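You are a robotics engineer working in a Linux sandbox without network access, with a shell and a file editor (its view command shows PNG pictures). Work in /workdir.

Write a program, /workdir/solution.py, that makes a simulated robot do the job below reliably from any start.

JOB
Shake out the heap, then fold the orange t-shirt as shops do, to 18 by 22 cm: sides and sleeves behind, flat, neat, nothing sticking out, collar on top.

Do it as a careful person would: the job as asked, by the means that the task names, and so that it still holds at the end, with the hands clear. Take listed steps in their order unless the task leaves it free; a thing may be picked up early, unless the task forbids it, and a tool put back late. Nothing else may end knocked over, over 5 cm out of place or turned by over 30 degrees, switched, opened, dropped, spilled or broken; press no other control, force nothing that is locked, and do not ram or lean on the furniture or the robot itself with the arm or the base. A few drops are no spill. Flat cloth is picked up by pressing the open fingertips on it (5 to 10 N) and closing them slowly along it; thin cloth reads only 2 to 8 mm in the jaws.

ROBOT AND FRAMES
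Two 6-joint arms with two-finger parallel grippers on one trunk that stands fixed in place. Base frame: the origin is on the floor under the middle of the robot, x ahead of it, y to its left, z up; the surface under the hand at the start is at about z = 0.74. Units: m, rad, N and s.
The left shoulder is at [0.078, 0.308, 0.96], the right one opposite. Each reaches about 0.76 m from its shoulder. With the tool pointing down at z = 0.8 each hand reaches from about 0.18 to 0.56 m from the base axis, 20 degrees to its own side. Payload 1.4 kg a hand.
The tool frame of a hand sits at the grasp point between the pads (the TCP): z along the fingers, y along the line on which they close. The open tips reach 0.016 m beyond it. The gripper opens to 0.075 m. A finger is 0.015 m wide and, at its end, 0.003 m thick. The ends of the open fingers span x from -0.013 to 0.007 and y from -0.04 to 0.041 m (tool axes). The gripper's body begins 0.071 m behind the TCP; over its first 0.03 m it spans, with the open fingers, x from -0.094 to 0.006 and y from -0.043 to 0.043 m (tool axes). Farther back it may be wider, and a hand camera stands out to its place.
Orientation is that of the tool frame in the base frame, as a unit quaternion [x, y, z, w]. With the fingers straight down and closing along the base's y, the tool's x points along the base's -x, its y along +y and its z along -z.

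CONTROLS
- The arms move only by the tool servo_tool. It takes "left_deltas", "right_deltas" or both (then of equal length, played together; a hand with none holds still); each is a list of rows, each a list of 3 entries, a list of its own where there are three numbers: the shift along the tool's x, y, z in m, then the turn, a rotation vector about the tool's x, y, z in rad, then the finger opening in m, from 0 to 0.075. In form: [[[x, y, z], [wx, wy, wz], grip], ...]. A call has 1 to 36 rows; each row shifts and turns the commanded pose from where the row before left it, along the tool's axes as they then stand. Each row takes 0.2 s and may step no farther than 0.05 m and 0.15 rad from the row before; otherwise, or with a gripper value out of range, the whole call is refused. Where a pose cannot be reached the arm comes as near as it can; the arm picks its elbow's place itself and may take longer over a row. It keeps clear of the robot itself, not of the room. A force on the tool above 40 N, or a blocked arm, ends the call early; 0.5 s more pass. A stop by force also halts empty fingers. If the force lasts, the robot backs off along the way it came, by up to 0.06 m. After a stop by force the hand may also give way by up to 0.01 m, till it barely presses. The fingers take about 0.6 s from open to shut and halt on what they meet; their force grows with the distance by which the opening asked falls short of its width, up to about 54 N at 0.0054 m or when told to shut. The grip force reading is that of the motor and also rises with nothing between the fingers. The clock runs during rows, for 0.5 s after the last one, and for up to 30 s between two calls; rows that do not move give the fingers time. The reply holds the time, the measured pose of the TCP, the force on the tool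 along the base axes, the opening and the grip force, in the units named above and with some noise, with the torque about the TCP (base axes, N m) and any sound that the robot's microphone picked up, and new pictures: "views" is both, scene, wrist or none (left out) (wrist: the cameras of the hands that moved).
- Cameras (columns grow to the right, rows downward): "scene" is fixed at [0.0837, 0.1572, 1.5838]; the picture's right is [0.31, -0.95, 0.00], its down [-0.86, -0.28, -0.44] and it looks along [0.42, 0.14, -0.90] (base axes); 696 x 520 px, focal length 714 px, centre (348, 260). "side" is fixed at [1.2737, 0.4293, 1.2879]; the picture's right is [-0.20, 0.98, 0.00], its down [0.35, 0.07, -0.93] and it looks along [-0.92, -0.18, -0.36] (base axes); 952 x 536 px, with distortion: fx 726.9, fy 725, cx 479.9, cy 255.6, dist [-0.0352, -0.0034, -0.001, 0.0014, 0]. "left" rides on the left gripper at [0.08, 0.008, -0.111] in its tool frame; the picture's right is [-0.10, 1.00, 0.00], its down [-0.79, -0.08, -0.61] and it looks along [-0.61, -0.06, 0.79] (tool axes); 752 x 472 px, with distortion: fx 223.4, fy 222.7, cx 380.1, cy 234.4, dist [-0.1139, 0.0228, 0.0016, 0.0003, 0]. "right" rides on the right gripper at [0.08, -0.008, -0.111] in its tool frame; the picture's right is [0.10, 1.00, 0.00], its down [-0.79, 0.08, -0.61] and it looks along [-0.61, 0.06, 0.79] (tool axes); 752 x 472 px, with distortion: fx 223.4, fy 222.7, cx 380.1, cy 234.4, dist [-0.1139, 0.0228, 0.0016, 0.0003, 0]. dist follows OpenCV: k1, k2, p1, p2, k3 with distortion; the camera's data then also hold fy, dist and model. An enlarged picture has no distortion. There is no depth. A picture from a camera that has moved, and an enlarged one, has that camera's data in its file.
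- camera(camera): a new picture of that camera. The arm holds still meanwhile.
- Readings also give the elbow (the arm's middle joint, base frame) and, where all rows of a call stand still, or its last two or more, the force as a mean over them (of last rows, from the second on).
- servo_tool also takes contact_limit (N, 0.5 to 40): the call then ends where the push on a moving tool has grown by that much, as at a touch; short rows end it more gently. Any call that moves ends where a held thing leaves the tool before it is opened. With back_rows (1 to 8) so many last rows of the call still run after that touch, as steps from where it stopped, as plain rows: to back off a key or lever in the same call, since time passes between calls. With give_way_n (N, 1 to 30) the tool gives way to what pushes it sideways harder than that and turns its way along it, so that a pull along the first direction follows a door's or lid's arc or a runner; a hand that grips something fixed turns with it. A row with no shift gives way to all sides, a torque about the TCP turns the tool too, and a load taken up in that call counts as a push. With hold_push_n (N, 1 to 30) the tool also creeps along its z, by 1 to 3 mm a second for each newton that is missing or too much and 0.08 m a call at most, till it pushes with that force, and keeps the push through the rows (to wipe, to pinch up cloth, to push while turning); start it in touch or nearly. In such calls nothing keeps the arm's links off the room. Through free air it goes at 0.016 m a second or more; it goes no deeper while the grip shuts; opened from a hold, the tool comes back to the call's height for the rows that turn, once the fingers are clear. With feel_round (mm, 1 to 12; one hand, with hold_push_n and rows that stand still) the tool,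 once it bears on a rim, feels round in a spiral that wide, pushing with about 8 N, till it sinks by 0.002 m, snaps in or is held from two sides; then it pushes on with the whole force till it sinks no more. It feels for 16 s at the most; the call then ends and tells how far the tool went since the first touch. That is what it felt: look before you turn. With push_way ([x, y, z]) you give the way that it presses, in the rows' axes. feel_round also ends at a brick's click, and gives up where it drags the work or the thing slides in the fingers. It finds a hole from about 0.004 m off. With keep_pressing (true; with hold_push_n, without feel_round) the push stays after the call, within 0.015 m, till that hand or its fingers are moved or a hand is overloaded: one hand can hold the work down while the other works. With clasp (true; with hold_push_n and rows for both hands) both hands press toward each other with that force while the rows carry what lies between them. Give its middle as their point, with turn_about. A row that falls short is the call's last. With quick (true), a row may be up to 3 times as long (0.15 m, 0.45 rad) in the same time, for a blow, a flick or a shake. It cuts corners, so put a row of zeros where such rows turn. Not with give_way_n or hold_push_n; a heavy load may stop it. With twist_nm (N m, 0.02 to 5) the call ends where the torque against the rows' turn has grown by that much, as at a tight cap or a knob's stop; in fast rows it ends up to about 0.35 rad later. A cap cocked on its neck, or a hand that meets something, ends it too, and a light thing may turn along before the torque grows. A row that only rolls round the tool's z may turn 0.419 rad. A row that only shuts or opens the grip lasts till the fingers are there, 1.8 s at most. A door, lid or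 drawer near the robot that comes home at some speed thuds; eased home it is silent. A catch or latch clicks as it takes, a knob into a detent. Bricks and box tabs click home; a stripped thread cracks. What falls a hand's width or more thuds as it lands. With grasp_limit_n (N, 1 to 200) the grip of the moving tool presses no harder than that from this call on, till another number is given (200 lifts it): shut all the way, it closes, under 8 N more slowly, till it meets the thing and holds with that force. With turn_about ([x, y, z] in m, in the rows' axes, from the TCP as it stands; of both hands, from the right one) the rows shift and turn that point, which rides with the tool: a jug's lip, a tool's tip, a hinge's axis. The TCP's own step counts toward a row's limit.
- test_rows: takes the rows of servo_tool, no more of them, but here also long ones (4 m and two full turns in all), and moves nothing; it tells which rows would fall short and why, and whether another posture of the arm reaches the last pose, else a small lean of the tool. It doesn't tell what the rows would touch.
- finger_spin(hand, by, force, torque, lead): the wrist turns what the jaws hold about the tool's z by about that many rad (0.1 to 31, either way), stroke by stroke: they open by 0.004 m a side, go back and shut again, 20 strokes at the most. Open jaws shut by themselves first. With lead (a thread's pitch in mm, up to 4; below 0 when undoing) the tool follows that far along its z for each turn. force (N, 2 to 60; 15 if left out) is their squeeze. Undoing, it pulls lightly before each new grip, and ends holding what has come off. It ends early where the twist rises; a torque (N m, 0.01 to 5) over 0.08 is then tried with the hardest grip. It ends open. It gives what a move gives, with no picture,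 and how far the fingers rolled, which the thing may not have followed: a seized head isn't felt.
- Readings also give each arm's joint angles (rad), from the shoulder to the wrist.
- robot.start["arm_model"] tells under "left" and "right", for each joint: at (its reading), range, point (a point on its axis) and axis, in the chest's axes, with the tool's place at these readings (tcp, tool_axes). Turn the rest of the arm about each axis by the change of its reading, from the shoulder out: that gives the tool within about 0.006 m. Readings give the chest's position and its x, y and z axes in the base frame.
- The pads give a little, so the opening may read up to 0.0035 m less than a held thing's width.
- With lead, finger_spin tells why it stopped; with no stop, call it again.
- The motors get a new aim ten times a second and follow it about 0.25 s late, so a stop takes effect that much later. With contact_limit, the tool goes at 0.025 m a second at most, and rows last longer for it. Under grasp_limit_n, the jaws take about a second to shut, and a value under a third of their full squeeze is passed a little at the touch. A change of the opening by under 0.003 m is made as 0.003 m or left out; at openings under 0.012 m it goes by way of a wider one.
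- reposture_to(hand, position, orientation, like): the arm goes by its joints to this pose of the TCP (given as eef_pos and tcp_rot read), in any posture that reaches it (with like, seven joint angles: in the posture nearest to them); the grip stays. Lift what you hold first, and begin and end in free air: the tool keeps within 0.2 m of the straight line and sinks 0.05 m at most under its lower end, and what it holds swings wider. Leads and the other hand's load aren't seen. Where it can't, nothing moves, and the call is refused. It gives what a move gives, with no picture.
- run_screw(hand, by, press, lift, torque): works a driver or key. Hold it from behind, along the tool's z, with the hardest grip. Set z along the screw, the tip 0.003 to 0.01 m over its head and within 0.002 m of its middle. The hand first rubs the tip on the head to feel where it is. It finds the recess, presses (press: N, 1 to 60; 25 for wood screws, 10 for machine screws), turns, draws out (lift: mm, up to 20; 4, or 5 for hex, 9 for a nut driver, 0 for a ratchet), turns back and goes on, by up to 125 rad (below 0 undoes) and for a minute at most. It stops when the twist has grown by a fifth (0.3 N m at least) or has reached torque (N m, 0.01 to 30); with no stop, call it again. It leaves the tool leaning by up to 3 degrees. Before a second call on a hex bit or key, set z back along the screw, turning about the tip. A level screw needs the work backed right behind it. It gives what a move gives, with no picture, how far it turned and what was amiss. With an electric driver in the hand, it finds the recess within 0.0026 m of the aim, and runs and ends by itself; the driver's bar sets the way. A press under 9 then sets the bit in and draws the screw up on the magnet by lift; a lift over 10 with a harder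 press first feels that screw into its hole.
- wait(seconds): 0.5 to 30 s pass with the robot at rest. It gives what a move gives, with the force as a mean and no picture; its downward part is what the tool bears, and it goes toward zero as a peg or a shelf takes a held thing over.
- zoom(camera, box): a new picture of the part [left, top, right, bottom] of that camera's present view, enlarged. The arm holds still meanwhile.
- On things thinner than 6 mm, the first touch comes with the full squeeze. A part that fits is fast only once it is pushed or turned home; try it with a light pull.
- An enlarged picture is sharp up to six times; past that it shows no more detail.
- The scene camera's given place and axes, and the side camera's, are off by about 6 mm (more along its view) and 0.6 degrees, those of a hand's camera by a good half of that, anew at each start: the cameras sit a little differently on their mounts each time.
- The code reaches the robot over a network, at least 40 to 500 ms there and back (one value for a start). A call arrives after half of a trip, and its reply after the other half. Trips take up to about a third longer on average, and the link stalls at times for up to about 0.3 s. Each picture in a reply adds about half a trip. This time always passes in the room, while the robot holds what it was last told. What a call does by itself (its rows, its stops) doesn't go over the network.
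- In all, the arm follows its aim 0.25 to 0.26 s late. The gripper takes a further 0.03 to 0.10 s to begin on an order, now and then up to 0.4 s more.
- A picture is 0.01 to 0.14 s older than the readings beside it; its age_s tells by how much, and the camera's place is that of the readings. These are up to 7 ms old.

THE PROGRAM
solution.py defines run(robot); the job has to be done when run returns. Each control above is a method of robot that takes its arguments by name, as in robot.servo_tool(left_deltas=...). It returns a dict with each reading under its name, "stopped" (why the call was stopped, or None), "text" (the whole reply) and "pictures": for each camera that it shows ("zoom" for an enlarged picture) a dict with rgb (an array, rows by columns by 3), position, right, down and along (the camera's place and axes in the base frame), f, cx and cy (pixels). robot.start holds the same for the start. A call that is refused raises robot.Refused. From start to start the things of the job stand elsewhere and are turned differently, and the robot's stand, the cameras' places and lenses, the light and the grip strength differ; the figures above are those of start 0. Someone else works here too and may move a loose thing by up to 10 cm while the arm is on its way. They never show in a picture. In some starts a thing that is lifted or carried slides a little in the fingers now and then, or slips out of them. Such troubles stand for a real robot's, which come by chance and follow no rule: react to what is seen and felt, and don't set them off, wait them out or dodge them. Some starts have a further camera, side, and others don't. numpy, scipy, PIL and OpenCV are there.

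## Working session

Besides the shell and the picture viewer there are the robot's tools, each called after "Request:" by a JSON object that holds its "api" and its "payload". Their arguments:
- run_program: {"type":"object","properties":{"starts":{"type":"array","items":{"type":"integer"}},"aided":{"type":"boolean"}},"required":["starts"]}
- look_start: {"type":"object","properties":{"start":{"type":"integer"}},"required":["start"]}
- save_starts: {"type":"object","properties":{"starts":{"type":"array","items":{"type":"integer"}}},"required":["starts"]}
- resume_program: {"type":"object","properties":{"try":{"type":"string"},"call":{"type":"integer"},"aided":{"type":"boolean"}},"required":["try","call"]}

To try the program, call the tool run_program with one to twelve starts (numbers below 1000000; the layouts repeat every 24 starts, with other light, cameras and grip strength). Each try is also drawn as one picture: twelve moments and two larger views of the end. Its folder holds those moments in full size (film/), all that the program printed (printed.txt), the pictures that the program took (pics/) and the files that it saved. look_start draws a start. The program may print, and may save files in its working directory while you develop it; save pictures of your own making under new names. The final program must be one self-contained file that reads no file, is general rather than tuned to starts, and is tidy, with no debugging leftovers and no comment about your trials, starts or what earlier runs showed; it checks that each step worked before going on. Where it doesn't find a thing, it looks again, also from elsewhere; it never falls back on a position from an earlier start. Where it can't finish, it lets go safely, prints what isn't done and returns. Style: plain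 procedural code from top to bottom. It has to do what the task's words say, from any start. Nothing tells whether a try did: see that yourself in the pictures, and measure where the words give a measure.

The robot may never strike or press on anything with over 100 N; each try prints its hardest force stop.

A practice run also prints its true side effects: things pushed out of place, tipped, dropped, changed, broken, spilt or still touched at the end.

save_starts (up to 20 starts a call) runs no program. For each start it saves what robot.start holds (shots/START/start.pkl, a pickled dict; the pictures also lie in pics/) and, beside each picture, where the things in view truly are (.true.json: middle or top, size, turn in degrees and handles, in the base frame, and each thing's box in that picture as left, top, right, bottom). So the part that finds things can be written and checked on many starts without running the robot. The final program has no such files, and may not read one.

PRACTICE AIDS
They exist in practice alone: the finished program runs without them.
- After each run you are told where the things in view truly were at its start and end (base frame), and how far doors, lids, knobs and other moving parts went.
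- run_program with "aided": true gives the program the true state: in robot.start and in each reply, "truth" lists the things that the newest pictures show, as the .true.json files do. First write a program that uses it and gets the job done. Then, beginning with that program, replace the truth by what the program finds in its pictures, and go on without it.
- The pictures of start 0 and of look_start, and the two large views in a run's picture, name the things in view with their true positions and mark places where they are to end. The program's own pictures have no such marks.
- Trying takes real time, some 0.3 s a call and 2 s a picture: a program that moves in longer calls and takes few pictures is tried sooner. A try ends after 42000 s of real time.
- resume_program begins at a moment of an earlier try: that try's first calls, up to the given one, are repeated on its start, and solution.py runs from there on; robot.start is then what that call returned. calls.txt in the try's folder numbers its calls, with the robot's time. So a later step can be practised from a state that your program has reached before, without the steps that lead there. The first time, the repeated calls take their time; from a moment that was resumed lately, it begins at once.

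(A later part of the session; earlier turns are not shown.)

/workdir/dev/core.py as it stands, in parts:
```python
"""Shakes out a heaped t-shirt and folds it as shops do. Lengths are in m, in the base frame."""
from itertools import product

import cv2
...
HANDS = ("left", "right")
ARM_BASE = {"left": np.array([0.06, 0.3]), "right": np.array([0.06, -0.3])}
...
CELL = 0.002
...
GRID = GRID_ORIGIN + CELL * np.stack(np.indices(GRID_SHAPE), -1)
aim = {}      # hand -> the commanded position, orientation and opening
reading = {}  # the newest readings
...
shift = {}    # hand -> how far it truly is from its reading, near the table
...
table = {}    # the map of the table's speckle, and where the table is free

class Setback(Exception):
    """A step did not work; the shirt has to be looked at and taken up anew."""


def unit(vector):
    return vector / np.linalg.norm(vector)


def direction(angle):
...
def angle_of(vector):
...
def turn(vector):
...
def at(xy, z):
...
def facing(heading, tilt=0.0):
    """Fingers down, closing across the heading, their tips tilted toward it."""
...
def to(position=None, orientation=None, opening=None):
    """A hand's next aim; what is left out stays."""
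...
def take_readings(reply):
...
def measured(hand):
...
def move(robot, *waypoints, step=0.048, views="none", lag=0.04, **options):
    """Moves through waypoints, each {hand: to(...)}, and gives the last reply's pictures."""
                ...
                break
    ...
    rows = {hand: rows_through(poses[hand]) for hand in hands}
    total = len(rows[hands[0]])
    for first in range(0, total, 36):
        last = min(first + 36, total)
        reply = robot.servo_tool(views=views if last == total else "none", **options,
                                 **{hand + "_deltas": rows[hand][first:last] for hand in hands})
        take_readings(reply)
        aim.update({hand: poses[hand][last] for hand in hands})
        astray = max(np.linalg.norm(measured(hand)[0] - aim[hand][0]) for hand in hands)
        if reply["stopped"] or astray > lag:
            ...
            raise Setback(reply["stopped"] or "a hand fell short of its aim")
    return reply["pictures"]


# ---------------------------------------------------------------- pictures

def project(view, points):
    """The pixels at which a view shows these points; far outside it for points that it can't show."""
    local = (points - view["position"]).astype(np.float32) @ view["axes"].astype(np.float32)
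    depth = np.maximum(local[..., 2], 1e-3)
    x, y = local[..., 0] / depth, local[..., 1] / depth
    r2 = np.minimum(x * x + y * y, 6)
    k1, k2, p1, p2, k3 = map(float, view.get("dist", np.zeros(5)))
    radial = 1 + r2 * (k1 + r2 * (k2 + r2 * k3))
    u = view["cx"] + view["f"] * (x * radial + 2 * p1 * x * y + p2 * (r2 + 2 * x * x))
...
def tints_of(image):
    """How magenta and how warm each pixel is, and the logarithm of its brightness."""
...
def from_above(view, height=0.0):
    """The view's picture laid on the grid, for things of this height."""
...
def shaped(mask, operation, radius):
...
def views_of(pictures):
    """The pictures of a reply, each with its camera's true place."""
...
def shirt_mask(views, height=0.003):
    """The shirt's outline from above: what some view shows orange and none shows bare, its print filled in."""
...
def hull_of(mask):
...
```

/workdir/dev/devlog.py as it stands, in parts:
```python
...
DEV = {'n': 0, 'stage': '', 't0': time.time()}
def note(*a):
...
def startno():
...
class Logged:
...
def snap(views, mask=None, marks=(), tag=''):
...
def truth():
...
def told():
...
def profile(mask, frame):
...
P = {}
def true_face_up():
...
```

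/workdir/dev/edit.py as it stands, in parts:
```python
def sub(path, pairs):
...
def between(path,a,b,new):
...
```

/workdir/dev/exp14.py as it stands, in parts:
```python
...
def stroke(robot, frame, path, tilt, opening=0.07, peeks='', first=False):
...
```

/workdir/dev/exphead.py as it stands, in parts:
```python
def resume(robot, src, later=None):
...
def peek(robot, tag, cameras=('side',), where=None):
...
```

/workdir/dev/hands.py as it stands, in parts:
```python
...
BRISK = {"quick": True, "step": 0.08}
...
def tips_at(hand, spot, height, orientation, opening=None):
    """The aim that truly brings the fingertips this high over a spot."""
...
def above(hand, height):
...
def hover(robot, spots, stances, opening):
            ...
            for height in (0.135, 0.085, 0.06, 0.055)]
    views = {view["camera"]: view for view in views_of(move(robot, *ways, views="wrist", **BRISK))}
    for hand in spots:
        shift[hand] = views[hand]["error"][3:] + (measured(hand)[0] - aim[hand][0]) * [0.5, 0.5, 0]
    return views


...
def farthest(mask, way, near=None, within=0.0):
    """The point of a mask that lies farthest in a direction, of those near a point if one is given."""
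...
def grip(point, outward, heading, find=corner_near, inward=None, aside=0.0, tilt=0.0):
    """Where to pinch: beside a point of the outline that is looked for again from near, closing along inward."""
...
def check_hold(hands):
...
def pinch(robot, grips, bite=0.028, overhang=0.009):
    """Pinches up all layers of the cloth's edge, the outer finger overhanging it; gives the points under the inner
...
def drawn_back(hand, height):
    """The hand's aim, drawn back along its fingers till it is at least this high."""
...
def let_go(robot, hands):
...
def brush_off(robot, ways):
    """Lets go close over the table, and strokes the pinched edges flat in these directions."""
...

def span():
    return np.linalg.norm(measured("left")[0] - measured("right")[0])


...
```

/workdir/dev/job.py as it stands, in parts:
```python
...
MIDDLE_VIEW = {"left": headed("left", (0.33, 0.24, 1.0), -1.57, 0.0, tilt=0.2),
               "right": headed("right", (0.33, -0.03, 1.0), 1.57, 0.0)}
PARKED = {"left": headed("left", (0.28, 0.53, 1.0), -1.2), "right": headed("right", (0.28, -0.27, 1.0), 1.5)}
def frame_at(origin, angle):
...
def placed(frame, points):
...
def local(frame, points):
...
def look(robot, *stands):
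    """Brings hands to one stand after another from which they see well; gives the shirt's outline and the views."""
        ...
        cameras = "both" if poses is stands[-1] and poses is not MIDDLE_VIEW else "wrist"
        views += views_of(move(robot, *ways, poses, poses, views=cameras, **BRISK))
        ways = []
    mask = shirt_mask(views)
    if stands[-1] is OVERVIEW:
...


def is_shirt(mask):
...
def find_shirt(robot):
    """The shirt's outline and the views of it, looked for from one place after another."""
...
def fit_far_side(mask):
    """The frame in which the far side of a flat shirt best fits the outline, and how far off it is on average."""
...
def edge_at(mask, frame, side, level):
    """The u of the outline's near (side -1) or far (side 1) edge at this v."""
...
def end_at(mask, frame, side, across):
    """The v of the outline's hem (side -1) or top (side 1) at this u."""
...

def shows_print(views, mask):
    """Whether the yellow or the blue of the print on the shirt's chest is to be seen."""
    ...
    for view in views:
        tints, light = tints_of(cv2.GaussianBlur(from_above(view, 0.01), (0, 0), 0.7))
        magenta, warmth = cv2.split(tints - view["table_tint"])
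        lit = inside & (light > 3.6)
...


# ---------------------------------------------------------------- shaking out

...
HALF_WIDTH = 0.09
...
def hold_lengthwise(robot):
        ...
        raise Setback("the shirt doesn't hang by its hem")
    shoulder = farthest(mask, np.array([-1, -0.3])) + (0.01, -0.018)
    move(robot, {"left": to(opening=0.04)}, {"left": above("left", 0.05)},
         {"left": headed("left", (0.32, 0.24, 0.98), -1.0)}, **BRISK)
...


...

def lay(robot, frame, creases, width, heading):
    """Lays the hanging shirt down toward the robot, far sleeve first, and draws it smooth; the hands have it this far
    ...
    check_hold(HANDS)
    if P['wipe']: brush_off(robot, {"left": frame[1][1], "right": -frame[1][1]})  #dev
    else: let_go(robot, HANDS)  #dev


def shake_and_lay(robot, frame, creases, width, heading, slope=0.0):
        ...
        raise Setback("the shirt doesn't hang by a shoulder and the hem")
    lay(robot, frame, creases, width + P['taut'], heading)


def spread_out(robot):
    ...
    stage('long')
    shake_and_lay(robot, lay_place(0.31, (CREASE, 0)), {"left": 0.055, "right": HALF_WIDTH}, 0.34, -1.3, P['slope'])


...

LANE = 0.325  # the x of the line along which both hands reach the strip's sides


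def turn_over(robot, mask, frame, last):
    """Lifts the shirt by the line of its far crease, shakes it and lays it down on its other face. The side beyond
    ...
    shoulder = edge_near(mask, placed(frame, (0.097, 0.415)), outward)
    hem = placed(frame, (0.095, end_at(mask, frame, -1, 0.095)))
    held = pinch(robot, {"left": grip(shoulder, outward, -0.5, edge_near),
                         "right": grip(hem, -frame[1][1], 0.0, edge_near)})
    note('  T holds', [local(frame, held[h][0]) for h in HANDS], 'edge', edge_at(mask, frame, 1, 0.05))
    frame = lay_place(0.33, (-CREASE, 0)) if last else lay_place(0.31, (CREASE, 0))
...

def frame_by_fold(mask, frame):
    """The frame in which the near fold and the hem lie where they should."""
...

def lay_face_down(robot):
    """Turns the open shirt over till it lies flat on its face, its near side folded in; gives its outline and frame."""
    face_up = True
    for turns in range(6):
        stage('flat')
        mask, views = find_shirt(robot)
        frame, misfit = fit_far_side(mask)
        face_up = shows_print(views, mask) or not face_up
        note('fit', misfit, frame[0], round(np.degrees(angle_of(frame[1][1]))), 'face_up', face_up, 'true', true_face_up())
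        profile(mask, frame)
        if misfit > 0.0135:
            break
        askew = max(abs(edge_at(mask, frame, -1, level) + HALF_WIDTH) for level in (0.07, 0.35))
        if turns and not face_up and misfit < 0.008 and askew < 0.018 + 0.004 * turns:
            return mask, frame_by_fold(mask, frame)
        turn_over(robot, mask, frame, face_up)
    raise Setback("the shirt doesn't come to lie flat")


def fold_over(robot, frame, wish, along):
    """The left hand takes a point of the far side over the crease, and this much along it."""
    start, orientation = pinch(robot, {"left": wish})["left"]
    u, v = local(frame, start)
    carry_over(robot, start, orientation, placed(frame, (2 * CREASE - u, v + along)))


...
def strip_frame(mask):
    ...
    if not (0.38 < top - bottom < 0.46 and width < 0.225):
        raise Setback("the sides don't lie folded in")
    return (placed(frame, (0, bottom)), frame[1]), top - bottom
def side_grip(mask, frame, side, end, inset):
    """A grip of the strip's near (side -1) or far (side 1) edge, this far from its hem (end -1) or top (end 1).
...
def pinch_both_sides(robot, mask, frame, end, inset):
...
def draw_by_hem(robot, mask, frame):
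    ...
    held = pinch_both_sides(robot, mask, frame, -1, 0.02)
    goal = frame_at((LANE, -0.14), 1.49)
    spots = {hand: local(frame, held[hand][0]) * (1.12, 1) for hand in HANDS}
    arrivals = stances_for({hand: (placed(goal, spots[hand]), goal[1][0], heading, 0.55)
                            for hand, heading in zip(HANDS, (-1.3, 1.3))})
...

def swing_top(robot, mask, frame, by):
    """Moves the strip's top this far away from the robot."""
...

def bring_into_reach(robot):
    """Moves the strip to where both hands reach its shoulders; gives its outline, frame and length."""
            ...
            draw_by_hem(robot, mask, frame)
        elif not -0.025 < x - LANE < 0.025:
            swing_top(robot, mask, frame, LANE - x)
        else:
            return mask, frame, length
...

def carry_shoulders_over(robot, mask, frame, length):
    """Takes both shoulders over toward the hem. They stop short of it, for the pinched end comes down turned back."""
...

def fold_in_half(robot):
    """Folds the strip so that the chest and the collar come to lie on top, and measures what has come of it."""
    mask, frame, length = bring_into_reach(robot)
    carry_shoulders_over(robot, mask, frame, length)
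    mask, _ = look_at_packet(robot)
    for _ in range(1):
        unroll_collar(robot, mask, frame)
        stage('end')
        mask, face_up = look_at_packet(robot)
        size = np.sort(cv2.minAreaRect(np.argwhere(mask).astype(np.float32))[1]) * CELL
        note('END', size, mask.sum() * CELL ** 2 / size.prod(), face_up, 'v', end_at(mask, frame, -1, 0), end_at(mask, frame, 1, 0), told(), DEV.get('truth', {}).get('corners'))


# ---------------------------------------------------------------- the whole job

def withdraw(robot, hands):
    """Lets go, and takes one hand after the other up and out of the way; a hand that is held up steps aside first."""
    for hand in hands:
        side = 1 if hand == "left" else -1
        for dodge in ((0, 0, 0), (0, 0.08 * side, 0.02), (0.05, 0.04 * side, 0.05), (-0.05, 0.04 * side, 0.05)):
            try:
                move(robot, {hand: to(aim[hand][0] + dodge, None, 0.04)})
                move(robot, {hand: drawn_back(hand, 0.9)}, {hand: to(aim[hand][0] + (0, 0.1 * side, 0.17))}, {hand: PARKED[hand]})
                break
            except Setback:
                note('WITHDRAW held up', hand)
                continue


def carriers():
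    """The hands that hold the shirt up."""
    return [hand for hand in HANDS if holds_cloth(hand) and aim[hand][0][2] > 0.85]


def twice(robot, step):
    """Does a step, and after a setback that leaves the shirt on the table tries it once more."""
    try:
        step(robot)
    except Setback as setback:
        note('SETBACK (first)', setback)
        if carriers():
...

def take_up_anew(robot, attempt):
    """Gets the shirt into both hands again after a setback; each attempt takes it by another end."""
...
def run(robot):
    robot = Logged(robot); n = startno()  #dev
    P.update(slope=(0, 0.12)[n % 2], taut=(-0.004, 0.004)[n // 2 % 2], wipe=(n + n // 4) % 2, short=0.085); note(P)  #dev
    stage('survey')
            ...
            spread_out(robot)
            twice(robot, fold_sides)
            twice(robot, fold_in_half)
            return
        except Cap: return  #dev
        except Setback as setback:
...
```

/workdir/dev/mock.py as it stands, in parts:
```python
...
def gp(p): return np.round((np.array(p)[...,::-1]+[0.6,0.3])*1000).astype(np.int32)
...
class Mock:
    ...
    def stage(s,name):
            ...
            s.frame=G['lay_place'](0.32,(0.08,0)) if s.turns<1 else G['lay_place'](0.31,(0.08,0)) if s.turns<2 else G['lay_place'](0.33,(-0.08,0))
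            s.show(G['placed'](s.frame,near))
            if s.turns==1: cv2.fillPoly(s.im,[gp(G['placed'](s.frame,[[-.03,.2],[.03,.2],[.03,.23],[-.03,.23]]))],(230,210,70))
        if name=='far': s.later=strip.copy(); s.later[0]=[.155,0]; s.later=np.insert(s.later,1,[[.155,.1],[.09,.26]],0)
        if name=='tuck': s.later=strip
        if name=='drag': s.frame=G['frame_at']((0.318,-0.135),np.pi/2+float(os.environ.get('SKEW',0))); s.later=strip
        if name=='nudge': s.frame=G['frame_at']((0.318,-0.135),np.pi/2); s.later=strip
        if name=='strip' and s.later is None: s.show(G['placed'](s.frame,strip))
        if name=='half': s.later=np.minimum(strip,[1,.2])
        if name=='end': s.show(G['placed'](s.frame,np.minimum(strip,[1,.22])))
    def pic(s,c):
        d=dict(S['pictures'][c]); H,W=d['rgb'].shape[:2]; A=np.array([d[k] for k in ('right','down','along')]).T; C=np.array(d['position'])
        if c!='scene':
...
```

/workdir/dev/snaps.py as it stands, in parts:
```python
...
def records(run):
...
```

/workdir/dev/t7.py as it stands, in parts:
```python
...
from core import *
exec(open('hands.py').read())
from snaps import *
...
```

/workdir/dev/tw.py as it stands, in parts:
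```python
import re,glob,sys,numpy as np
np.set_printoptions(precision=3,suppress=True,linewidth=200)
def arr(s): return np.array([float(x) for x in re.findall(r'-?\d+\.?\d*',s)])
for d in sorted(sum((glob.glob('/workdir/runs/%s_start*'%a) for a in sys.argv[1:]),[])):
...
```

```bash
cd /workdir/dev; cat > ed30.py <<'E'
from edit import sub, between
sub('core.py', [
('from itertools import product\n', 'import re\nfrom itertools import product\n'),
('''class Setback(Exception):
    """A step did not work; the shirt has to be looked at and taken up anew."""
''', '''class Setback(Exception):
    """A step did not work."""


class Disarray(Setback):
    """The shirt lies so that it has to be shaken out anew."""
'''),
('''    total = len(rows[hands[0]])
    for first in range(0, total, 36):
        last = min(first + 36, total)
        reply = robot.servo_tool(views=views if last == total else "none", **options,
                                 **{hand + "_deltas": rows[hand][first:last] for hand in hands})
        take_readings(reply)
        aim.update({hand: poses[hand][last] for hand in hands})
''', '''    done, total = 0, len(rows[hands[0]])
    while done < total:
        last = min(done + 36, total)
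        reply = robot.servo_tool(views=views if last == total else "none", **options,
                                 **{hand + "_deltas": rows[hand][done:last] for hand in hands})
        take_readings(reply)
        short = re.search(r"out of reach.*?row (\\d+)", reply["text"])  # a row that falls short is the call's last
        done = min(done + max(int(short[1]), 1), last) if short else last
        aim.update({hand: poses[hand][done] for hand in hands})
'''),
('''    return reply["pictures"]

''', '''    return reply["pictures"]


def renew_aims(hands, slack):
    """A hand at rest in free air is near its aim. Where it isn't, a stop has shifted the robot's own aim."""
    for hand in hands:
        position, orientation = measured(hand)
        twist = Rotation.from_matrix(orientation.T @ aim[hand][1]).magnitude()
        if np.linalg.norm(position - aim[hand][0]) > slack or twist > 0.035:
            note('  RENEW', hand, position - aim[hand][0], twist)
            aim[hand] = position, orientation, aim[hand][2]

'''),
])
sub('hands.py', [
('''views="wrist", **BRISK))}
    for hand in spots:
''', '''views="wrist", **BRISK))}
    renew_aims(spots, 0.012)
    for hand in spots:
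'''),
('''def span():''', '''def nudge(robot, wish, by):
    """The left hand pinches the cloth and draws it this far over the table."""
    stage('nudge')
    spot, stance = pinch(robot, {"left": wish})["left"]
    move(robot, *({"left": tips_at("left", spot + share * by, 0.012, stance)} for share in (0, 1)), step=0.02)
    let_go(robot, ["left"])


def span():'''),
])
sub('job.py', [
('''        views += views_of(move(robot, *ways, poses, poses, views=cameras, **BRISK))
''', '''        views += views_of(move(robot, *ways, poses, poses, views=cameras, **BRISK))
        renew_aims(poses, 0.007)
'''),
('''    shoulder = farthest(mask, np.array([-1, -0.3])) + (0.01, -0.018)
''', '''    without_sleeve = mask & (GRID[..., 1] > aim["right"][0][1] + 0.04)
    shoulder = farthest(without_sleeve, np.array([-1, -0.3])) + (0.01, -0.018)
'''),
('''    if P['wipe']: brush_off(robot, {"left": frame[1][1], "right": -frame[1][1]})  #dev
    else: let_go(robot, HANDS)  #dev
''', '''    brush_off(robot, {"left": frame[1][1], "right": -frame[1][1]})
'''),
('''width + P['taut'], heading)''', '''width, heading)'''),
('''0.34, -1.3, P['slope'])''', '''0.34, -1.3, 0.12)'''),
('''LANE = 0.325  # the x of the line along which both hands reach the strip's sides
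''', '''LANE = 0.333  # the x of the line along which both hands reach the strip's sides
PACKET = np.array([0.18, 0.22])
'''),
('''def turn_over(robot, mask, frame, last):''', '''def hem_grip(mask, frame, across):
    return grip(placed(frame, (across, end_at(mask, frame, -1, across))), -frame[1][1], 0.0, edge_near)


def turn_over(robot, mask, frame, last):'''),
('''    hem = placed(frame, (0.095, end_at(mask, frame, -1, 0.095)))
    held = pinch(robot, {"left": grip(shoulder, outward, -0.5, edge_near),
                         "right": grip(hem, -frame[1][1], 0.0, edge_near)})
''', '''    held = pinch(robot, {"left": grip(shoulder, outward, -0.5, edge_near), "right": hem_grip(mask, frame, 0.095)})
'''),
('''        raise Setback("the sides don't lie folded in")''', '''        raise Disarray("the sides don't lie folded in")'''),
('''    goal = frame_at((LANE, -0.14), 1.49)
    spots = {hand: local(frame, held[hand][0]) * (1.12, 1) for hand in HANDS}
''', '''    goal = frame_at((LANE - 0.008, -0.14), 1.47)
    spots = {hand: local(frame, held[hand][0]) for hand in HANDS}
    spots = {hand: np.array([np.sign(u) * max(abs(u) + 0.015, 0.068), v]) for hand, (u, v) in spots.items()}
'''),
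('''        elif not -0.025 < x - LANE < 0.025:
            swing_top(robot, mask, frame, LANE - x)
''', '''        elif abs(x - LANE) > 0.021:
            nudge(robot, side_grip(mask, frame, 1, 1, 0.03), np.array([LANE - x, 0.008]))
'''),
])
between('job.py', 'def shows_print(views, mask):', '# ---------------------------------------------------------------- shaking out', '''def print_colours(view, mask):
    """How many cells of the yellow and of the blue of the print on the shirt's chest a view shows."""
    inside = shaped(shaped(mask, cv2.MORPH_CLOSE, 0.04), cv2.MORPH_ERODE, 0.016)
    tints, light = tints_of(cv2.GaussianBlur(from_above(view, 0.015), (0, 0), 0.7))
    magenta, warmth = cv2.split(tints - view["table_tint"])
    return [shaped(colour & inside & (light > 3.6), cv2.MORPH_OPEN, 0.002).sum()
            for colour in ((warmth > 0.45) & (magenta < 0.15), (warmth < 0.0) & (magenta > 0.4))]


''')
between('job.py', 'def lay_face_down(robot):', 'def fold_over(', '''def lay_face_down(robot):
    """Turns the open shirt over till it lies flat on its face, its near side folded in; gives its outline and frame."""
    face_up, turns = False, 0
    for _ in range(7):
        stage('flat')
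        mask, views = find_shirt(robot)
        frame, misfit = fit_far_side(mask)
        face_up = face_up or any(sum(print_colours(view, mask)) > 30 for view in views)
        note('fit', misfit, frame[0], round(np.degrees(angle_of(frame[1][1]))), 'face_up', face_up, [int(sum(print_colours(view, mask))) for view in views], 'true', true_face_up())
        profile(mask, frame)
        if misfit > 0.0135 or abs(frame[1][1, 0]) > 0.3:
            break
        askew = max(abs(edge_at(mask, frame, -1, level) + HALF_WIDTH) for level in (0.07, 0.35))
        if turns and not face_up and misfit < 0.008 and askew < 0.018 + 0.004 * turns:
            return mask, frame_by_fold(mask, frame)
        too_far = np.linalg.norm(hem_grip(mask, frame, 0.095)["point"] - ARM_BASE["right"]) - 0.595
        if too_far > 0:
            nudge(robot, hem_grip(mask, frame, 0.02), (too_far + 0.055) * direction(-2.15))
        else:
            turn_over(robot, mask, frame, face_up)
            face_up, turns = not face_up, turns + 1
    raise Disarray("the shirt doesn't come to lie flat")


''')
between('job.py', 'def swing_top(', 'def bring_into_reach(', '')
between('job.py', 'def carry_shoulders_over(', '# ---------------------------------------------------------------- the whole job', '''def fold_in_half(robot):
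    """Takes both shoulders over toward the hem, and gives the strip's frame. The hands stop short of the hem, for the
    pinched end comes down turned back."""
    mask, frame, length = bring_into_reach(robot)
    stage('half')
    held = pinch_both_sides(robot, mask, frame, 1, 0.018)
    note('  held', [local(frame, held[h][0]) for h in HANDS])
    ways = []
    for angle in np.linspace(0.55, np.pi, 8):
        share = angle / np.pi
        ways.append({})
        for hand, side in zip(HANDS, (1, -1)):
            u, v = local(frame, held[hand][0])
            radius = v - length / 2
            spot = (u + 0.018 * side - 0.008 * share, length / 2 + radius * np.cos(angle) + P['short'] * share)
            height = 0.6 * radius * np.sin(angle) + 0.035 * share
            ways[-1][hand] = tips_at(hand, placed(frame, spot), height, held[hand][1])
    move(robot, *ways, step=0.035)
    check_hold(HANDS)
    let_go(robot, HANDS)
    return frame


def look_at_packet(robot):
    """The outline of the shirt that is folded in half, and whether the yellow under its collar lies free."""
    mask, views = look(robot, MIDDLE_VIEW)
    if not is_shirt(mask):
        raise Disarray("the shirt is not where it was folded")
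    mask = hull_of(shirt_mask(views, 0.015))
    snap(views, mask, truth(), '.packet'); note('  print', [(view['camera'], *map(int, print_colours(view, mask))) for view in views])
    return mask, any(print_colours(view, mask)[0] > 180 for view in views if view["camera"] == "right")


def unroll_collar(robot, mask, frame):
    """The left hand pins the fold down, and the right one strokes the turned-back collar over the hem."""
    stage('unroll')
    fold = end_at(mask, frame, 1, 0)
    middle = (edge_at(mask, frame, -1, fold - 0.04) + edge_at(mask, frame, 1, fold - 0.04)) / 2
    note('  fold', fold, middle, 'bottom', end_at(mask, frame, -1, 0))
    across, along = frame[1]
    pinning, stroking = turn(-0.7 * at(across, 0)) @ facing(angle_of(across)), facing(angle_of(along), 0.45)

    def both(pin, stroke):
        """Aims for the fingertips, each given by how far it is beyond the fold and how high."""
        return {"left": tips_at("left", placed(frame, (middle, fold + pin[0])), pin[1], pinning, 0.0),
                "right": tips_at("right", placed(frame, (middle, fold + stroke[0])), stroke[1], stroking, 0.07)}

    shift.update({hand: np.zeros(3) for hand in HANDS})
    ways = both((0.14, 0.16), (-0.08, 0.16)), both((0.08, 0.09), (-0.05, 0.09)), both((0, 0.065), (-0.04, 0.07))
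    for view in views_of(move(robot, *ways, both((-0.005, 0.06), (-0.04, 0.07)), views="wrist")):
        hand = view["camera"]
        shift[hand] = view["error"][3:] + (measured(hand)[0] - aim[hand][0]) * (0.8, 0.5, 0.5)
        note('  shift', hand, shift[hand], view['agreed'])
    pin, unloaded = (-0.02, -0.007), reading["right_ft_force"][2]
    move(robot, both((-0.02, 0.03), (-0.035, 0.07)), both((-0.02, 0), (-0.022, 0.065)),
         *(both(pin, stroke) for stroke in ((-0.022, 0.045), (-0.034, 0.025), (-0.049, 0.015))), step=0.03)
    note('  pinned', unloaded, [(measured(h)[0], reading[h + '_ft_force']) for h in HANDS], told())
    height = 0.024 if reading["right_ft_force"][2] - unloaded > 3 else 0.016  # pressing would drag the whole packet
    move(robot, both(pin, (-0.06, height)), both(pin, (-0.105, height)), both(pin, (-0.24, 0.018)), step=0.023)
    move(robot, {hand: above(hand, 0.06) for hand in HANDS})


def finish_packet(robot, frame):
    """Strokes the collar over till it lies on top, and measures the packet."""
    mask, _ = look_at_packet(robot)
    for _ in range(3):
        unroll_collar(robot, mask, frame)
        stage('end')
        mask, unrolled = look_at_packet(robot)
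        size = np.sort(cv2.minAreaRect(np.argwhere(mask).astype(np.float32))[1]) * CELL
        note('END', size, mask.sum() * CELL ** 2 / size.prod(), unrolled, 'v', end_at(mask, frame, -1, 0), end_at(mask, frame, 1, 0), told(), DEV.get('truth', {}).get('corners'))
        if unrolled and max(abs(size - PACKET)) < 0.022 and mask.sum() * CELL ** 2 > 0.87 * size.prod():
            return size
        if unrolled:
            raise Disarray("the packet is not neat, or at %.2f by %.2f m not of the right size" % tuple(size))
    raise Disarray("the collar doesn't come to lie on top")


''')
sub('job.py', [
('''        for dodge in ((0, 0, 0), (0, 0.08 * side, 0.02), (0.05, 0.04 * side, 0.05), (-0.05, 0.04 * side, 0.05)):
            try:
                move(robot, {hand: to(aim[hand][0] + dodge, None, 0.04)})
                move(robot, {hand: drawn_back(hand, 0.9)}, {hand: to(aim[hand][0] + (0, 0.1 * side, 0.17))}, {hand: PARKED[hand]})
''', '''        for dodge in np.array([(0, 0, 0), (-0.06, 0.03, 0.02), (0, 0.08, 0.02), (0.06, 0.04, 0.05)]) * (1, side, 1):
            try:
                move(robot, {hand: to(aim[hand][0] + dodge, None, 0.03)})
                move(robot, {hand: drawn_back(hand, 0.9)}, {hand: to(aim[hand][0] + (0, 0.1 * side, 0.17))},
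                     {hand: PARKED[hand]})
                renew_aims([hand], 0.008)
'''),
('''    P.update(slope=(0, 0.12)[n % 2], taut=(-0.004, 0.004)[n // 2 % 2], wipe=(n + n // 4) % 2, short=0.085); note(P)  #dev''',
 '''    P.update(short=(0.097, 0.107)[n % 2]); note(P)  #dev'''),
('''            twice(robot, fold_sides)
            twice(robot, fold_in_half)
            return
''', '''            persist(robot, fold_sides)
            size = persist(robot, finish_packet, persist(robot, fold_in_half))
            print("The shirt is folded to %.2f by %.2f m." % tuple(size))
            return
'''),
])
between('job.py', 'def twice(robot, step):', 'def take_up_anew(', '''def persist(robot, step, *arguments):
    """Does a step, and tries it again after a setback that leaves the shirt lying in order."""
    for tries_left in (2, 1, 0):
        try:
            return step(robot, *arguments)
        except Setback as setback:
            if isinstance(setback, Disarray) or carriers() or not tries_left:
                raise
            note('SETBACK (step)', setback)
            withdraw(robot, HANDS)


''')
E
cat edit.py; python ed30.py; sed -n '/^def withdraw/,$p' job.py; sed -n '80,$p' mock.py
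```

```text
def sub(path, pairs):
    s=open(path).read()
    for a,b in pairs:
        assert s.count(a)==1,(path,a,s.count(a))
        s=s.replace(a,b)
    open(path,'w').write(s)
def between(path,a,b,new):
    s=open(path).read(); assert s.count(a)==1,(a,s.count(a)); i=s.index(a); j=s.index(b,i) if b else len(s)
    open(path,'w').write(s[:i]+new+s[j:])
def withdraw(robot, hands):
    """Lets go, and takes one hand after the other up and out of the way; a hand that is held up steps aside first."""
    for hand in hands:
        side = 1 if hand == "left" else -1
        for dodge in np.array([(0, 0, 0), (-0.06, 0.03, 0.02), (0, 0.08, 0.02), (0.06, 0.04, 0.05)]) * (1, side, 1):
            try:
                move(robot, {hand: to(aim[hand][0] + dodge, None, 0.03)})
                move(robot, {hand: drawn_back(hand, 0.9)}, {hand: to(aim[hand][0] + (0, 0.1 * side, 0.17))},
                     {hand: PARKED[hand]})
                renew_aims([hand], 0.008)
                break
            except Setback:
                note('WITHDRAW held up', hand)
                continue


def carriers():
    """The hands that hold the shirt up."""
    return [hand for hand in HANDS if holds_cloth(hand) and aim[hand][0][2] > 0.85]


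def persist(robot, step, *arguments):
    """Does a step, and tries it again after a setback that leaves the shirt lying in order."""
    for tries_left in (2, 1, 0):
        try:
            return step(robot, *arguments)
        except Setback as setback:
            if isinstance(setback, Disarray) or carriers() or not tries_left:
                raise
            note('SETBACK (step)', setback)
            withdraw(robot, HANDS)


def take_up_anew(robot, attempt):
    """Gets the shirt into both hands again after a setback; each attempt takes it by another end."""
    holder = max(carriers(), key=lambda hand: aim[hand][0][2], default=None)
    withdraw(robot, [hand for hand in HANDS if hand != holder])
    if holder is None:
        holder, way = "left", direction(np.pi / 2 + (0, 0, 0.7, -0.6)[attempt % 4])
        pinch(robot, {holder: grip(*tip_of(find_shirt(robot)[0], way), -0.3)})
    take_trailing_end(robot, holder)


def run(robot):
    robot = Logged(robot); n = startno()  #dev
    P.update(short=(0.097, 0.107)[n % 2]); note(P)  #dev
    stage('survey')
    mask = survey(robot)
    for attempt in range(8):
        try:
            if attempt == 0 and is_shirt(mask):
                take_heap(robot, mask)
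            else:
                take_up_anew(robot, attempt)
            spread_out(robot)
            persist(robot, fold_sides)
            size = persist(robot, finish_packet, persist(robot, fold_in_half))
            print("The shirt is folded to %.2f by %.2f m." % tuple(size))
            return
        except Cap: return  #dev
        except Setback as setback:
            note('SETBACK', setback)
            stage('setback')
            if time.time() - DEV['t0'] > 4000: return  #dev
    withdraw(robot, HANDS)
        if os.environ.get('SLIP','').startswith(s.name+':') and quick and len(rows)>6 and s.pose['left'][0][2]>1 and not hasattr(s,'slipped'): s.slipped=s.empty=os.environ['SLIP'].split(':')[1]
        if getattr(s,'empty',None) and s.pose[s.empty][2]>0: s.empty=None
        return s.reply({'none':[],'wrist':hands,'both':hands+['scene'],'scene':['scene']}[views])
    def test_rows(s,**kw): return {'text':'every row is in reach'}
    def zoom(s,camera,box): return {'pictures':{'zoom':s.pic('scene')}}
    def camera(s,camera): return {'pictures':{camera:s.pic(camera)}}
    def wait(s,seconds): s.t+=seconds; return s.reply([])
if __name__=='__main__':
  for n in sys.argv[1:]:
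    d=f'/tmp/000_start{n}'; shutil.rmtree(d,ignore_errors=True); os.makedirs(d); os.chdir(d)
    G={}; exec(compile(open('/workdir/solution.py').read(),'/workdir/solution.py','exec'),G); m=Mock(G); G['DEV']['mock']=m; G['run'](m); print(n,'time',m.t); os.system('grep SETBACK log.txt')
    pickle.dump(m.poses,open('poses.pkl','wb'))
```

```bash
cd /workdir/dev; python - <<'E'
from edit import sub
sub('job.py',[("from_above(view, 0.015), (0, 0), 0.7))\n    magenta","from_above(view, 0.01), (0, 0), 0.7))\n    magenta")])
sub('mock.py',[("        if name=='end': s.show(G['placed'](s.frame,np.minimum(strip,[1,.22])))\n","        if name=='end':\n            s.later=None; s.show(G['placed'](s.frame,np.minimum(strip,[1,.22]))); cv2.fillPoly(s.im,[gp(G['placed'](s.frame,[[-.05,.1],[-.01,.1],[-.01,.14],[-.05,.14]]))],(230,210,70))\n"),
("s.frame=G['frame_at']((0.318,-0.135),np.pi/2+float","s.frame=G['frame_at']((0.328,-0.135),np.pi/2+float"),
("if name=='nudge': s.frame=G['frame_at']((0.318,-0.135),np.pi/2); s.later=strip","if name=='nudge' and s.frame[0][1]<0: s.frame=G['frame_at']((0.328,-0.135),np.pi/2); s.later=strip"),
("            s.show(G['placed'](s.frame,near))\n","            if os.environ.get('FAR') and s.turns==0 and not hasattr(s,'far'): s.far=1; s.frame=G['frame_at']((0.32,0.24),np.pi/2)\n            s.show(G['placed'](s.frame,near))\n")])
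E
cat core.py hands.py job.py devlog.py > ../solution.py; (python mock.py 1 & FAR=1 SKEW=0.1 BASIN=0.465,0.248,0.8 python mock.py 2 & wait); grep -E "END|strip \[|fit" /tmp/000_start2/log.txt | cut -c1-150
```

```text
The shirt is folded to 0.17 by 0.21 m.
1 time 180.29999999999995
The shirt is folded to 0.17 by 0.21 m.
2 time 200.99999999999991
[38 t77.2] fit 0.0025 [0.312 0.237] 91 face_up False [0, 0, 0, 0, 0] true 0.0
[44 t88.8] fit 0.003 [0.31  0.159] 96 face_up False [0, 0, 0, 0, 0] true 0.0
[54 t109.8] fit 0.0028 [0.3   0.169] 94 face_up True [507, 521, 84, 544, 524] true 0.0
[64 t131.0] fit 0.0029 [0.32  0.258] 96 face_up False [0, 0, 0, 0, 0] true 0.0
[76 t155.2] strip [0.329 0.265] 97 0.4277 0.1797
[82 t167.8] strip [ 0.328 -0.131] 96 0.4303 0.1795
[87 t176.3] strip [ 0.328 -0.13 ] 90 0.4281 0.1799
[98 t201.0] END [0.172 0.212] 1.0207 True v -0.002 0.206 open 0.9 top 0.75 [0. 0. 0. 0. 0. 0. 0. 0. 0. 0. 0. 0. 0. 0. 0.] None
```

```bash
cd /workdir/dev; cat > exp16.py <<'E'


def run(robot):
    robot = Logged(robot); n = startno()
    resume(robot, f'017_start{n}', '023_start96' if n == 96 else None)
    P.update(short=0.107)
    frame = fold_in_half(robot)
    try: finish_packet(robot, frame)
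    except Setback as e: note('SETBACK', e)
    peek(robot, '2', where=(0.33, -0.02, 0.78))
E
cat core.py hands.py job.py devlog.py exphead.py exp16.py > ../solution.py
```

```text
(no output)
```

Request:
{"api": "resume_program", "payload": {"try": "023_start96", "call": 70, "aided": true}}

```text
start 96: the program ran to its end; ended at 186 s after 14 calls; force stops 0; side effects: none; picture: runs/030_start96/film.png
truly, at the start (base frame, m): orange t-shirt middle [0.417, 0.351, 0.772], its own corners (two of the hem, then the upper outer ends) [[0.496, 0.355, 0.741], [0.424, 0.346, 0.741], [0.368, 0.449, 0.741], [0.472, 0.274, 0.741]], the middle of its top edge [0.333, 0.373, 0.745], 20% lying open; red mailer left inner wall middle [0.34, -0.158, 0.741], turned to 0.0 degrees (shut 90.0, open 0.0); red mailer left wall top middle [0.34, -0.193, 0.741], turned to 0.0 degrees (shut 90.0, open 0.0); red mailer left outer wall middle [0.34, -0.229, 0.741], turned to -0.0 degrees (shut 90.0, open 0.0); red mailer left front ear middle [0.255, -0.241, 0.741], turned to -0.0 degrees (shut 90.0, open 0.0); red mailer left back ear middle [0.425, -0.241, 0.741], turned to 0.0 degrees (shut 90.0, open 0.0); red mailer left lid wing middle [0.511, -0.249, 0.741], turned to 0.0 degrees (shut 90.0, open 0.0); enamel basin middle [0.654, 0.015, 0.78], turned -88.0 degrees
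truly, at the end (base frame, m): orange t-shirt middle [0.329, -0.034, 0.753], its own corners (two of the hem, then the upper outer ends) [[0.394, -0.126, 0.746], [0.32, -0.111, 0.752], [0.399, -0.071, 0.754], [0.298, -0.062, 0.754]], the middle of its top edge [0.322, -0.129, 0.753], 27% lying open; red mailer left inner wall middle [0.34, -0.158, 0.741], turned to 0.0 degrees (shut 90.0, open 0.0); red mailer left wall top middle [0.34, -0.193, 0.741], turned to 0.0 degrees (shut 90.0, open 0.0); red mailer left outer wall middle [0.34, -0.229, 0.741], turned to -0.0 degrees (shut 90.0, open 0.0); red mailer left front ear middle [0.255, -0.241, 0.741], turned to -0.0 degrees (shut 90.0, open 0.0); red mailer left back ear middle [0.425, -0.241, 0.741], turned to 0.0 degrees (shut 90.0, open 0.0); red mailer left lid wing middle [0.511, -0.249, 0.741], turned to 0.0 degrees (shut 90.0, open 0.0); enamel basin middle [0.654, 0.015, 0.78], turned -88.0 degrees; red mailer middle [0.34, -0.35, 0.741], turned -90.0 degrees; red mailer front wall middle [0.254, -0.35, 0.741], turned to -0.0 degrees (shut 90.0, open 0.0); red mailer back wall middle [0.427, -0.35, 0.741], turned to -0.0 degrees (shut 90.0, open 0.0)
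truly, parts that move: red mailer left inner wall turns from 90 (shut) to 0 (open) degrees: 0 at the start, 0 to 0 on the way, 0 at the end; red mailer left wall top turns from 90 (shut) to 0 (open) degrees: 0 at the start, 0 to 0 on the way, 0 at the end; red mailer left outer wall turns from 90 (shut) to 0 (open) degrees: -0 at the start, -0 to -0 on the way, -0 at the end; red mailer left front ear turns from 90 (shut) to 0 (open) degrees: -0 at the start, -0 to -0 on the way, -0 at the end; red mailer left back ear turns from 90 (shut) to 0 (open) degrees: 0 at the start, 0 to 0 on the way, 0 at the end; red mailer left lid wing turns from 90 (shut) to 0 (open) degrees: 0 at the start, 0 to 0 on the way, 0 at the end; red mailer front wall turns from 90 (shut) to 0 (open) degrees: 0 at the start, 0 to 0 on the way, -0 at the end; red mailer back wall turns from 90 (shut) to 0 (open) degrees: -0 at the start, -0 to -0 on the way, -0 at the end
```

```bash
cd /workdir/dev; cut -c1-300 ../runs/030_start96/log.txt; python - <<'E'
from snaps import *
R=records('/workdir/runs/030_start96')
ims=[draw(r,(0.19,0.46,-0.25,0.12),0.0007) for r in R if 'packet' in r['tag']]
ims+=[cv2.resize(views(r)[0]['rgb'],None,fx=0.7,fy=0.7) for r in R if 'peek' in r['tag']]
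sheet(ims,3,'a.png',1)
E
```

```text
[0 t155.9] resumed 5 drag.look
[2 t159.4] strip look [67, 88, 0, 86, 87] area 0.0755 open 0.49 top 0.771 [ 0.376 -0.126  0.745  0.314 -0.112  0.763  0.402  0.212  0.755  0.286  0.191  0.761  0.326  0.279  0.745]
[2 t159.4]   profile [-0.014  0.428] [-0.055 -0.085 -0.089 -0.089 -0.088 -0.088 -0.086  0.061  0.089  0.093  0.093  0.09   0.088  0.086]
[2 t159.4] strip [ 0.329 -0.142] 90 0.4282 0.1801
[4 t163.3]   pinch left [0.412 0.256] moved [-0.02 -0.  ] agreed 39.0 shift [4.088 2.025 1.652]
[4 t163.3]   pinch right [0.244 0.268] moved [2.003 0.007] agreed 19.0 shift [ 0.114 -1.318 -4.764]
[5 t166.4]   closed left bite 0.028 0.009 head -90 tilt 0.52 off 0 lag [-2.673 -1.666 19.032] 15.5 w 0.0031 54.2
[5 t166.4]   closed right bite 0.028 0.009 head 90 tilt 0.52 off 0 lag [ 9.188 15.241 27.788] 4.0 w 0.0037 53.9
[5 t166.4]   held [array([0.056, 0.398]), array([-0.054,  0.41 ])]
[8 t173.5] half look [104, 78] area 0.0361 open 0.25 top 0.807 [ 0.382 -0.12   0.744  0.306 -0.107  0.759  0.395 -0.044  0.776  0.296 -0.054  0.757  0.322  0.014  0.771]
[8 t173.5]   print [('right', 0, 163), ('left', 0, 113)]
[8 t173.5]   fold 0.2181 -0.0036 bottom 0.016
[9 t177.8]   shift right [0.001 0.    0.   ] 25.0
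[9 t177.8]   shift left [ 0.004  0.004 -0.004] 55.0
[10 t179.8]   pinned 0.6 [(array([0.324, 0.058, 0.763]), [-0.8, 0.9, 6.1]), (array([0.325, 0.025, 0.773]), [-0.5, 1.1, 0.3])] open 0.24 top 0.804 [ 0.383 -0.12   0.743  0.307 -0.108  0.76   0.396 -0.049  0.773  0.296 -0.056  0.756  0.323  0.008  0.773]
[13 t185.7] end look [96, 74] area 0.0388 open 0.27 top 0.784 [ 0.394 -0.126  0.746  0.32  -0.111  0.752  0.399 -0.071  0.754  0.298 -0.062  0.754  0.322 -0.129  0.753]
[13 t185.7]   print [('right', 301, 248), ('left', 0, 38)]
[13 t185.7] END [0.185 0.229] 0.9363 True v -0.0101 0.2101 open 0.27 top 0.784 [ 0.394 -0.126  0.746  0.32  -0.111  0.752  0.399 -0.071  0.754  0.298 -0.062  0.754  0.322 -0.129  0.753] [[0.423, -0.115, 0.742], [0.404, 0.059, 0.762], [0.232, 0.059, 0.753], [0.255, -0.155, 0.757]]
[14 t185.7]   peek 2 [0.33  0.241 0.996] [ 0.326 -0.031  1.   ] 0.0009 0.0056 open 0.27 top 0.784 [ 0.394 -0.126  0.746  0.32  -0.111  0.752  0.399 -0.071  0.754  0.298 -0.062  0.754  0.322 -0.129  0.753]
```

View /workdir/view/a.png

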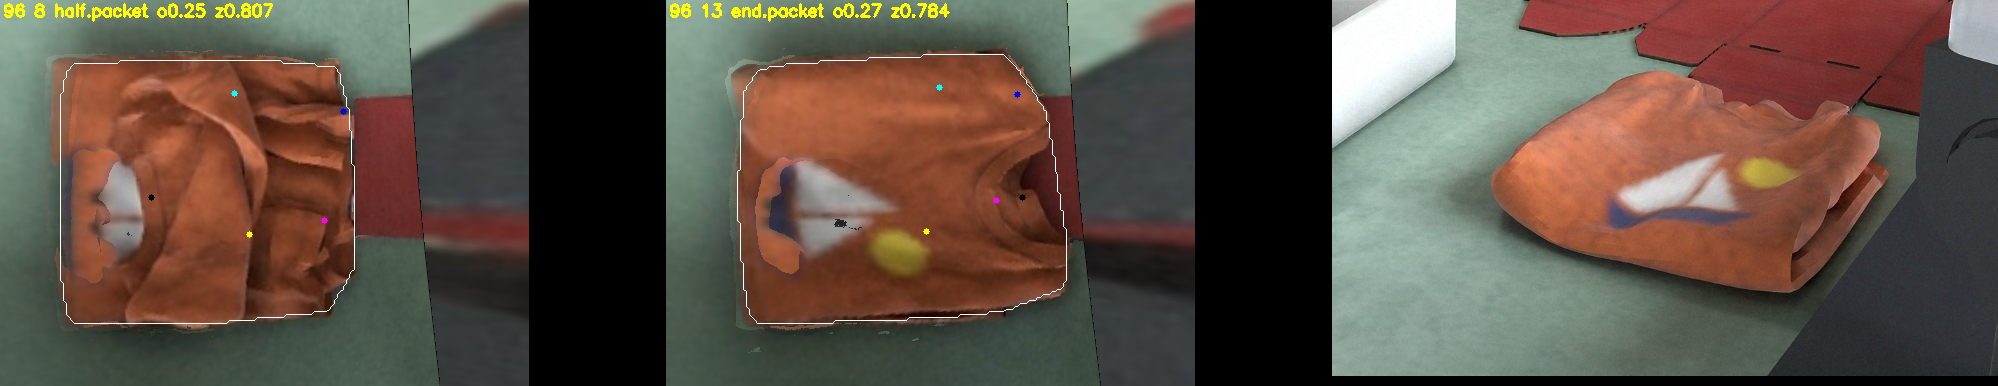

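```bash
cd /workdir/dev; sed -i "s/P.update(short=(0.097, 0.107)\[n % 2\])/P.update(short=(0.102, 0.112)[n % 2])/" job.py; cat core.py hands.py job.py devlog.py > ../solution.py; python mock.py 1
```

```text
The shirt is folded to 0.17 by 0.21 m.
1 time 180.29999999999995
```

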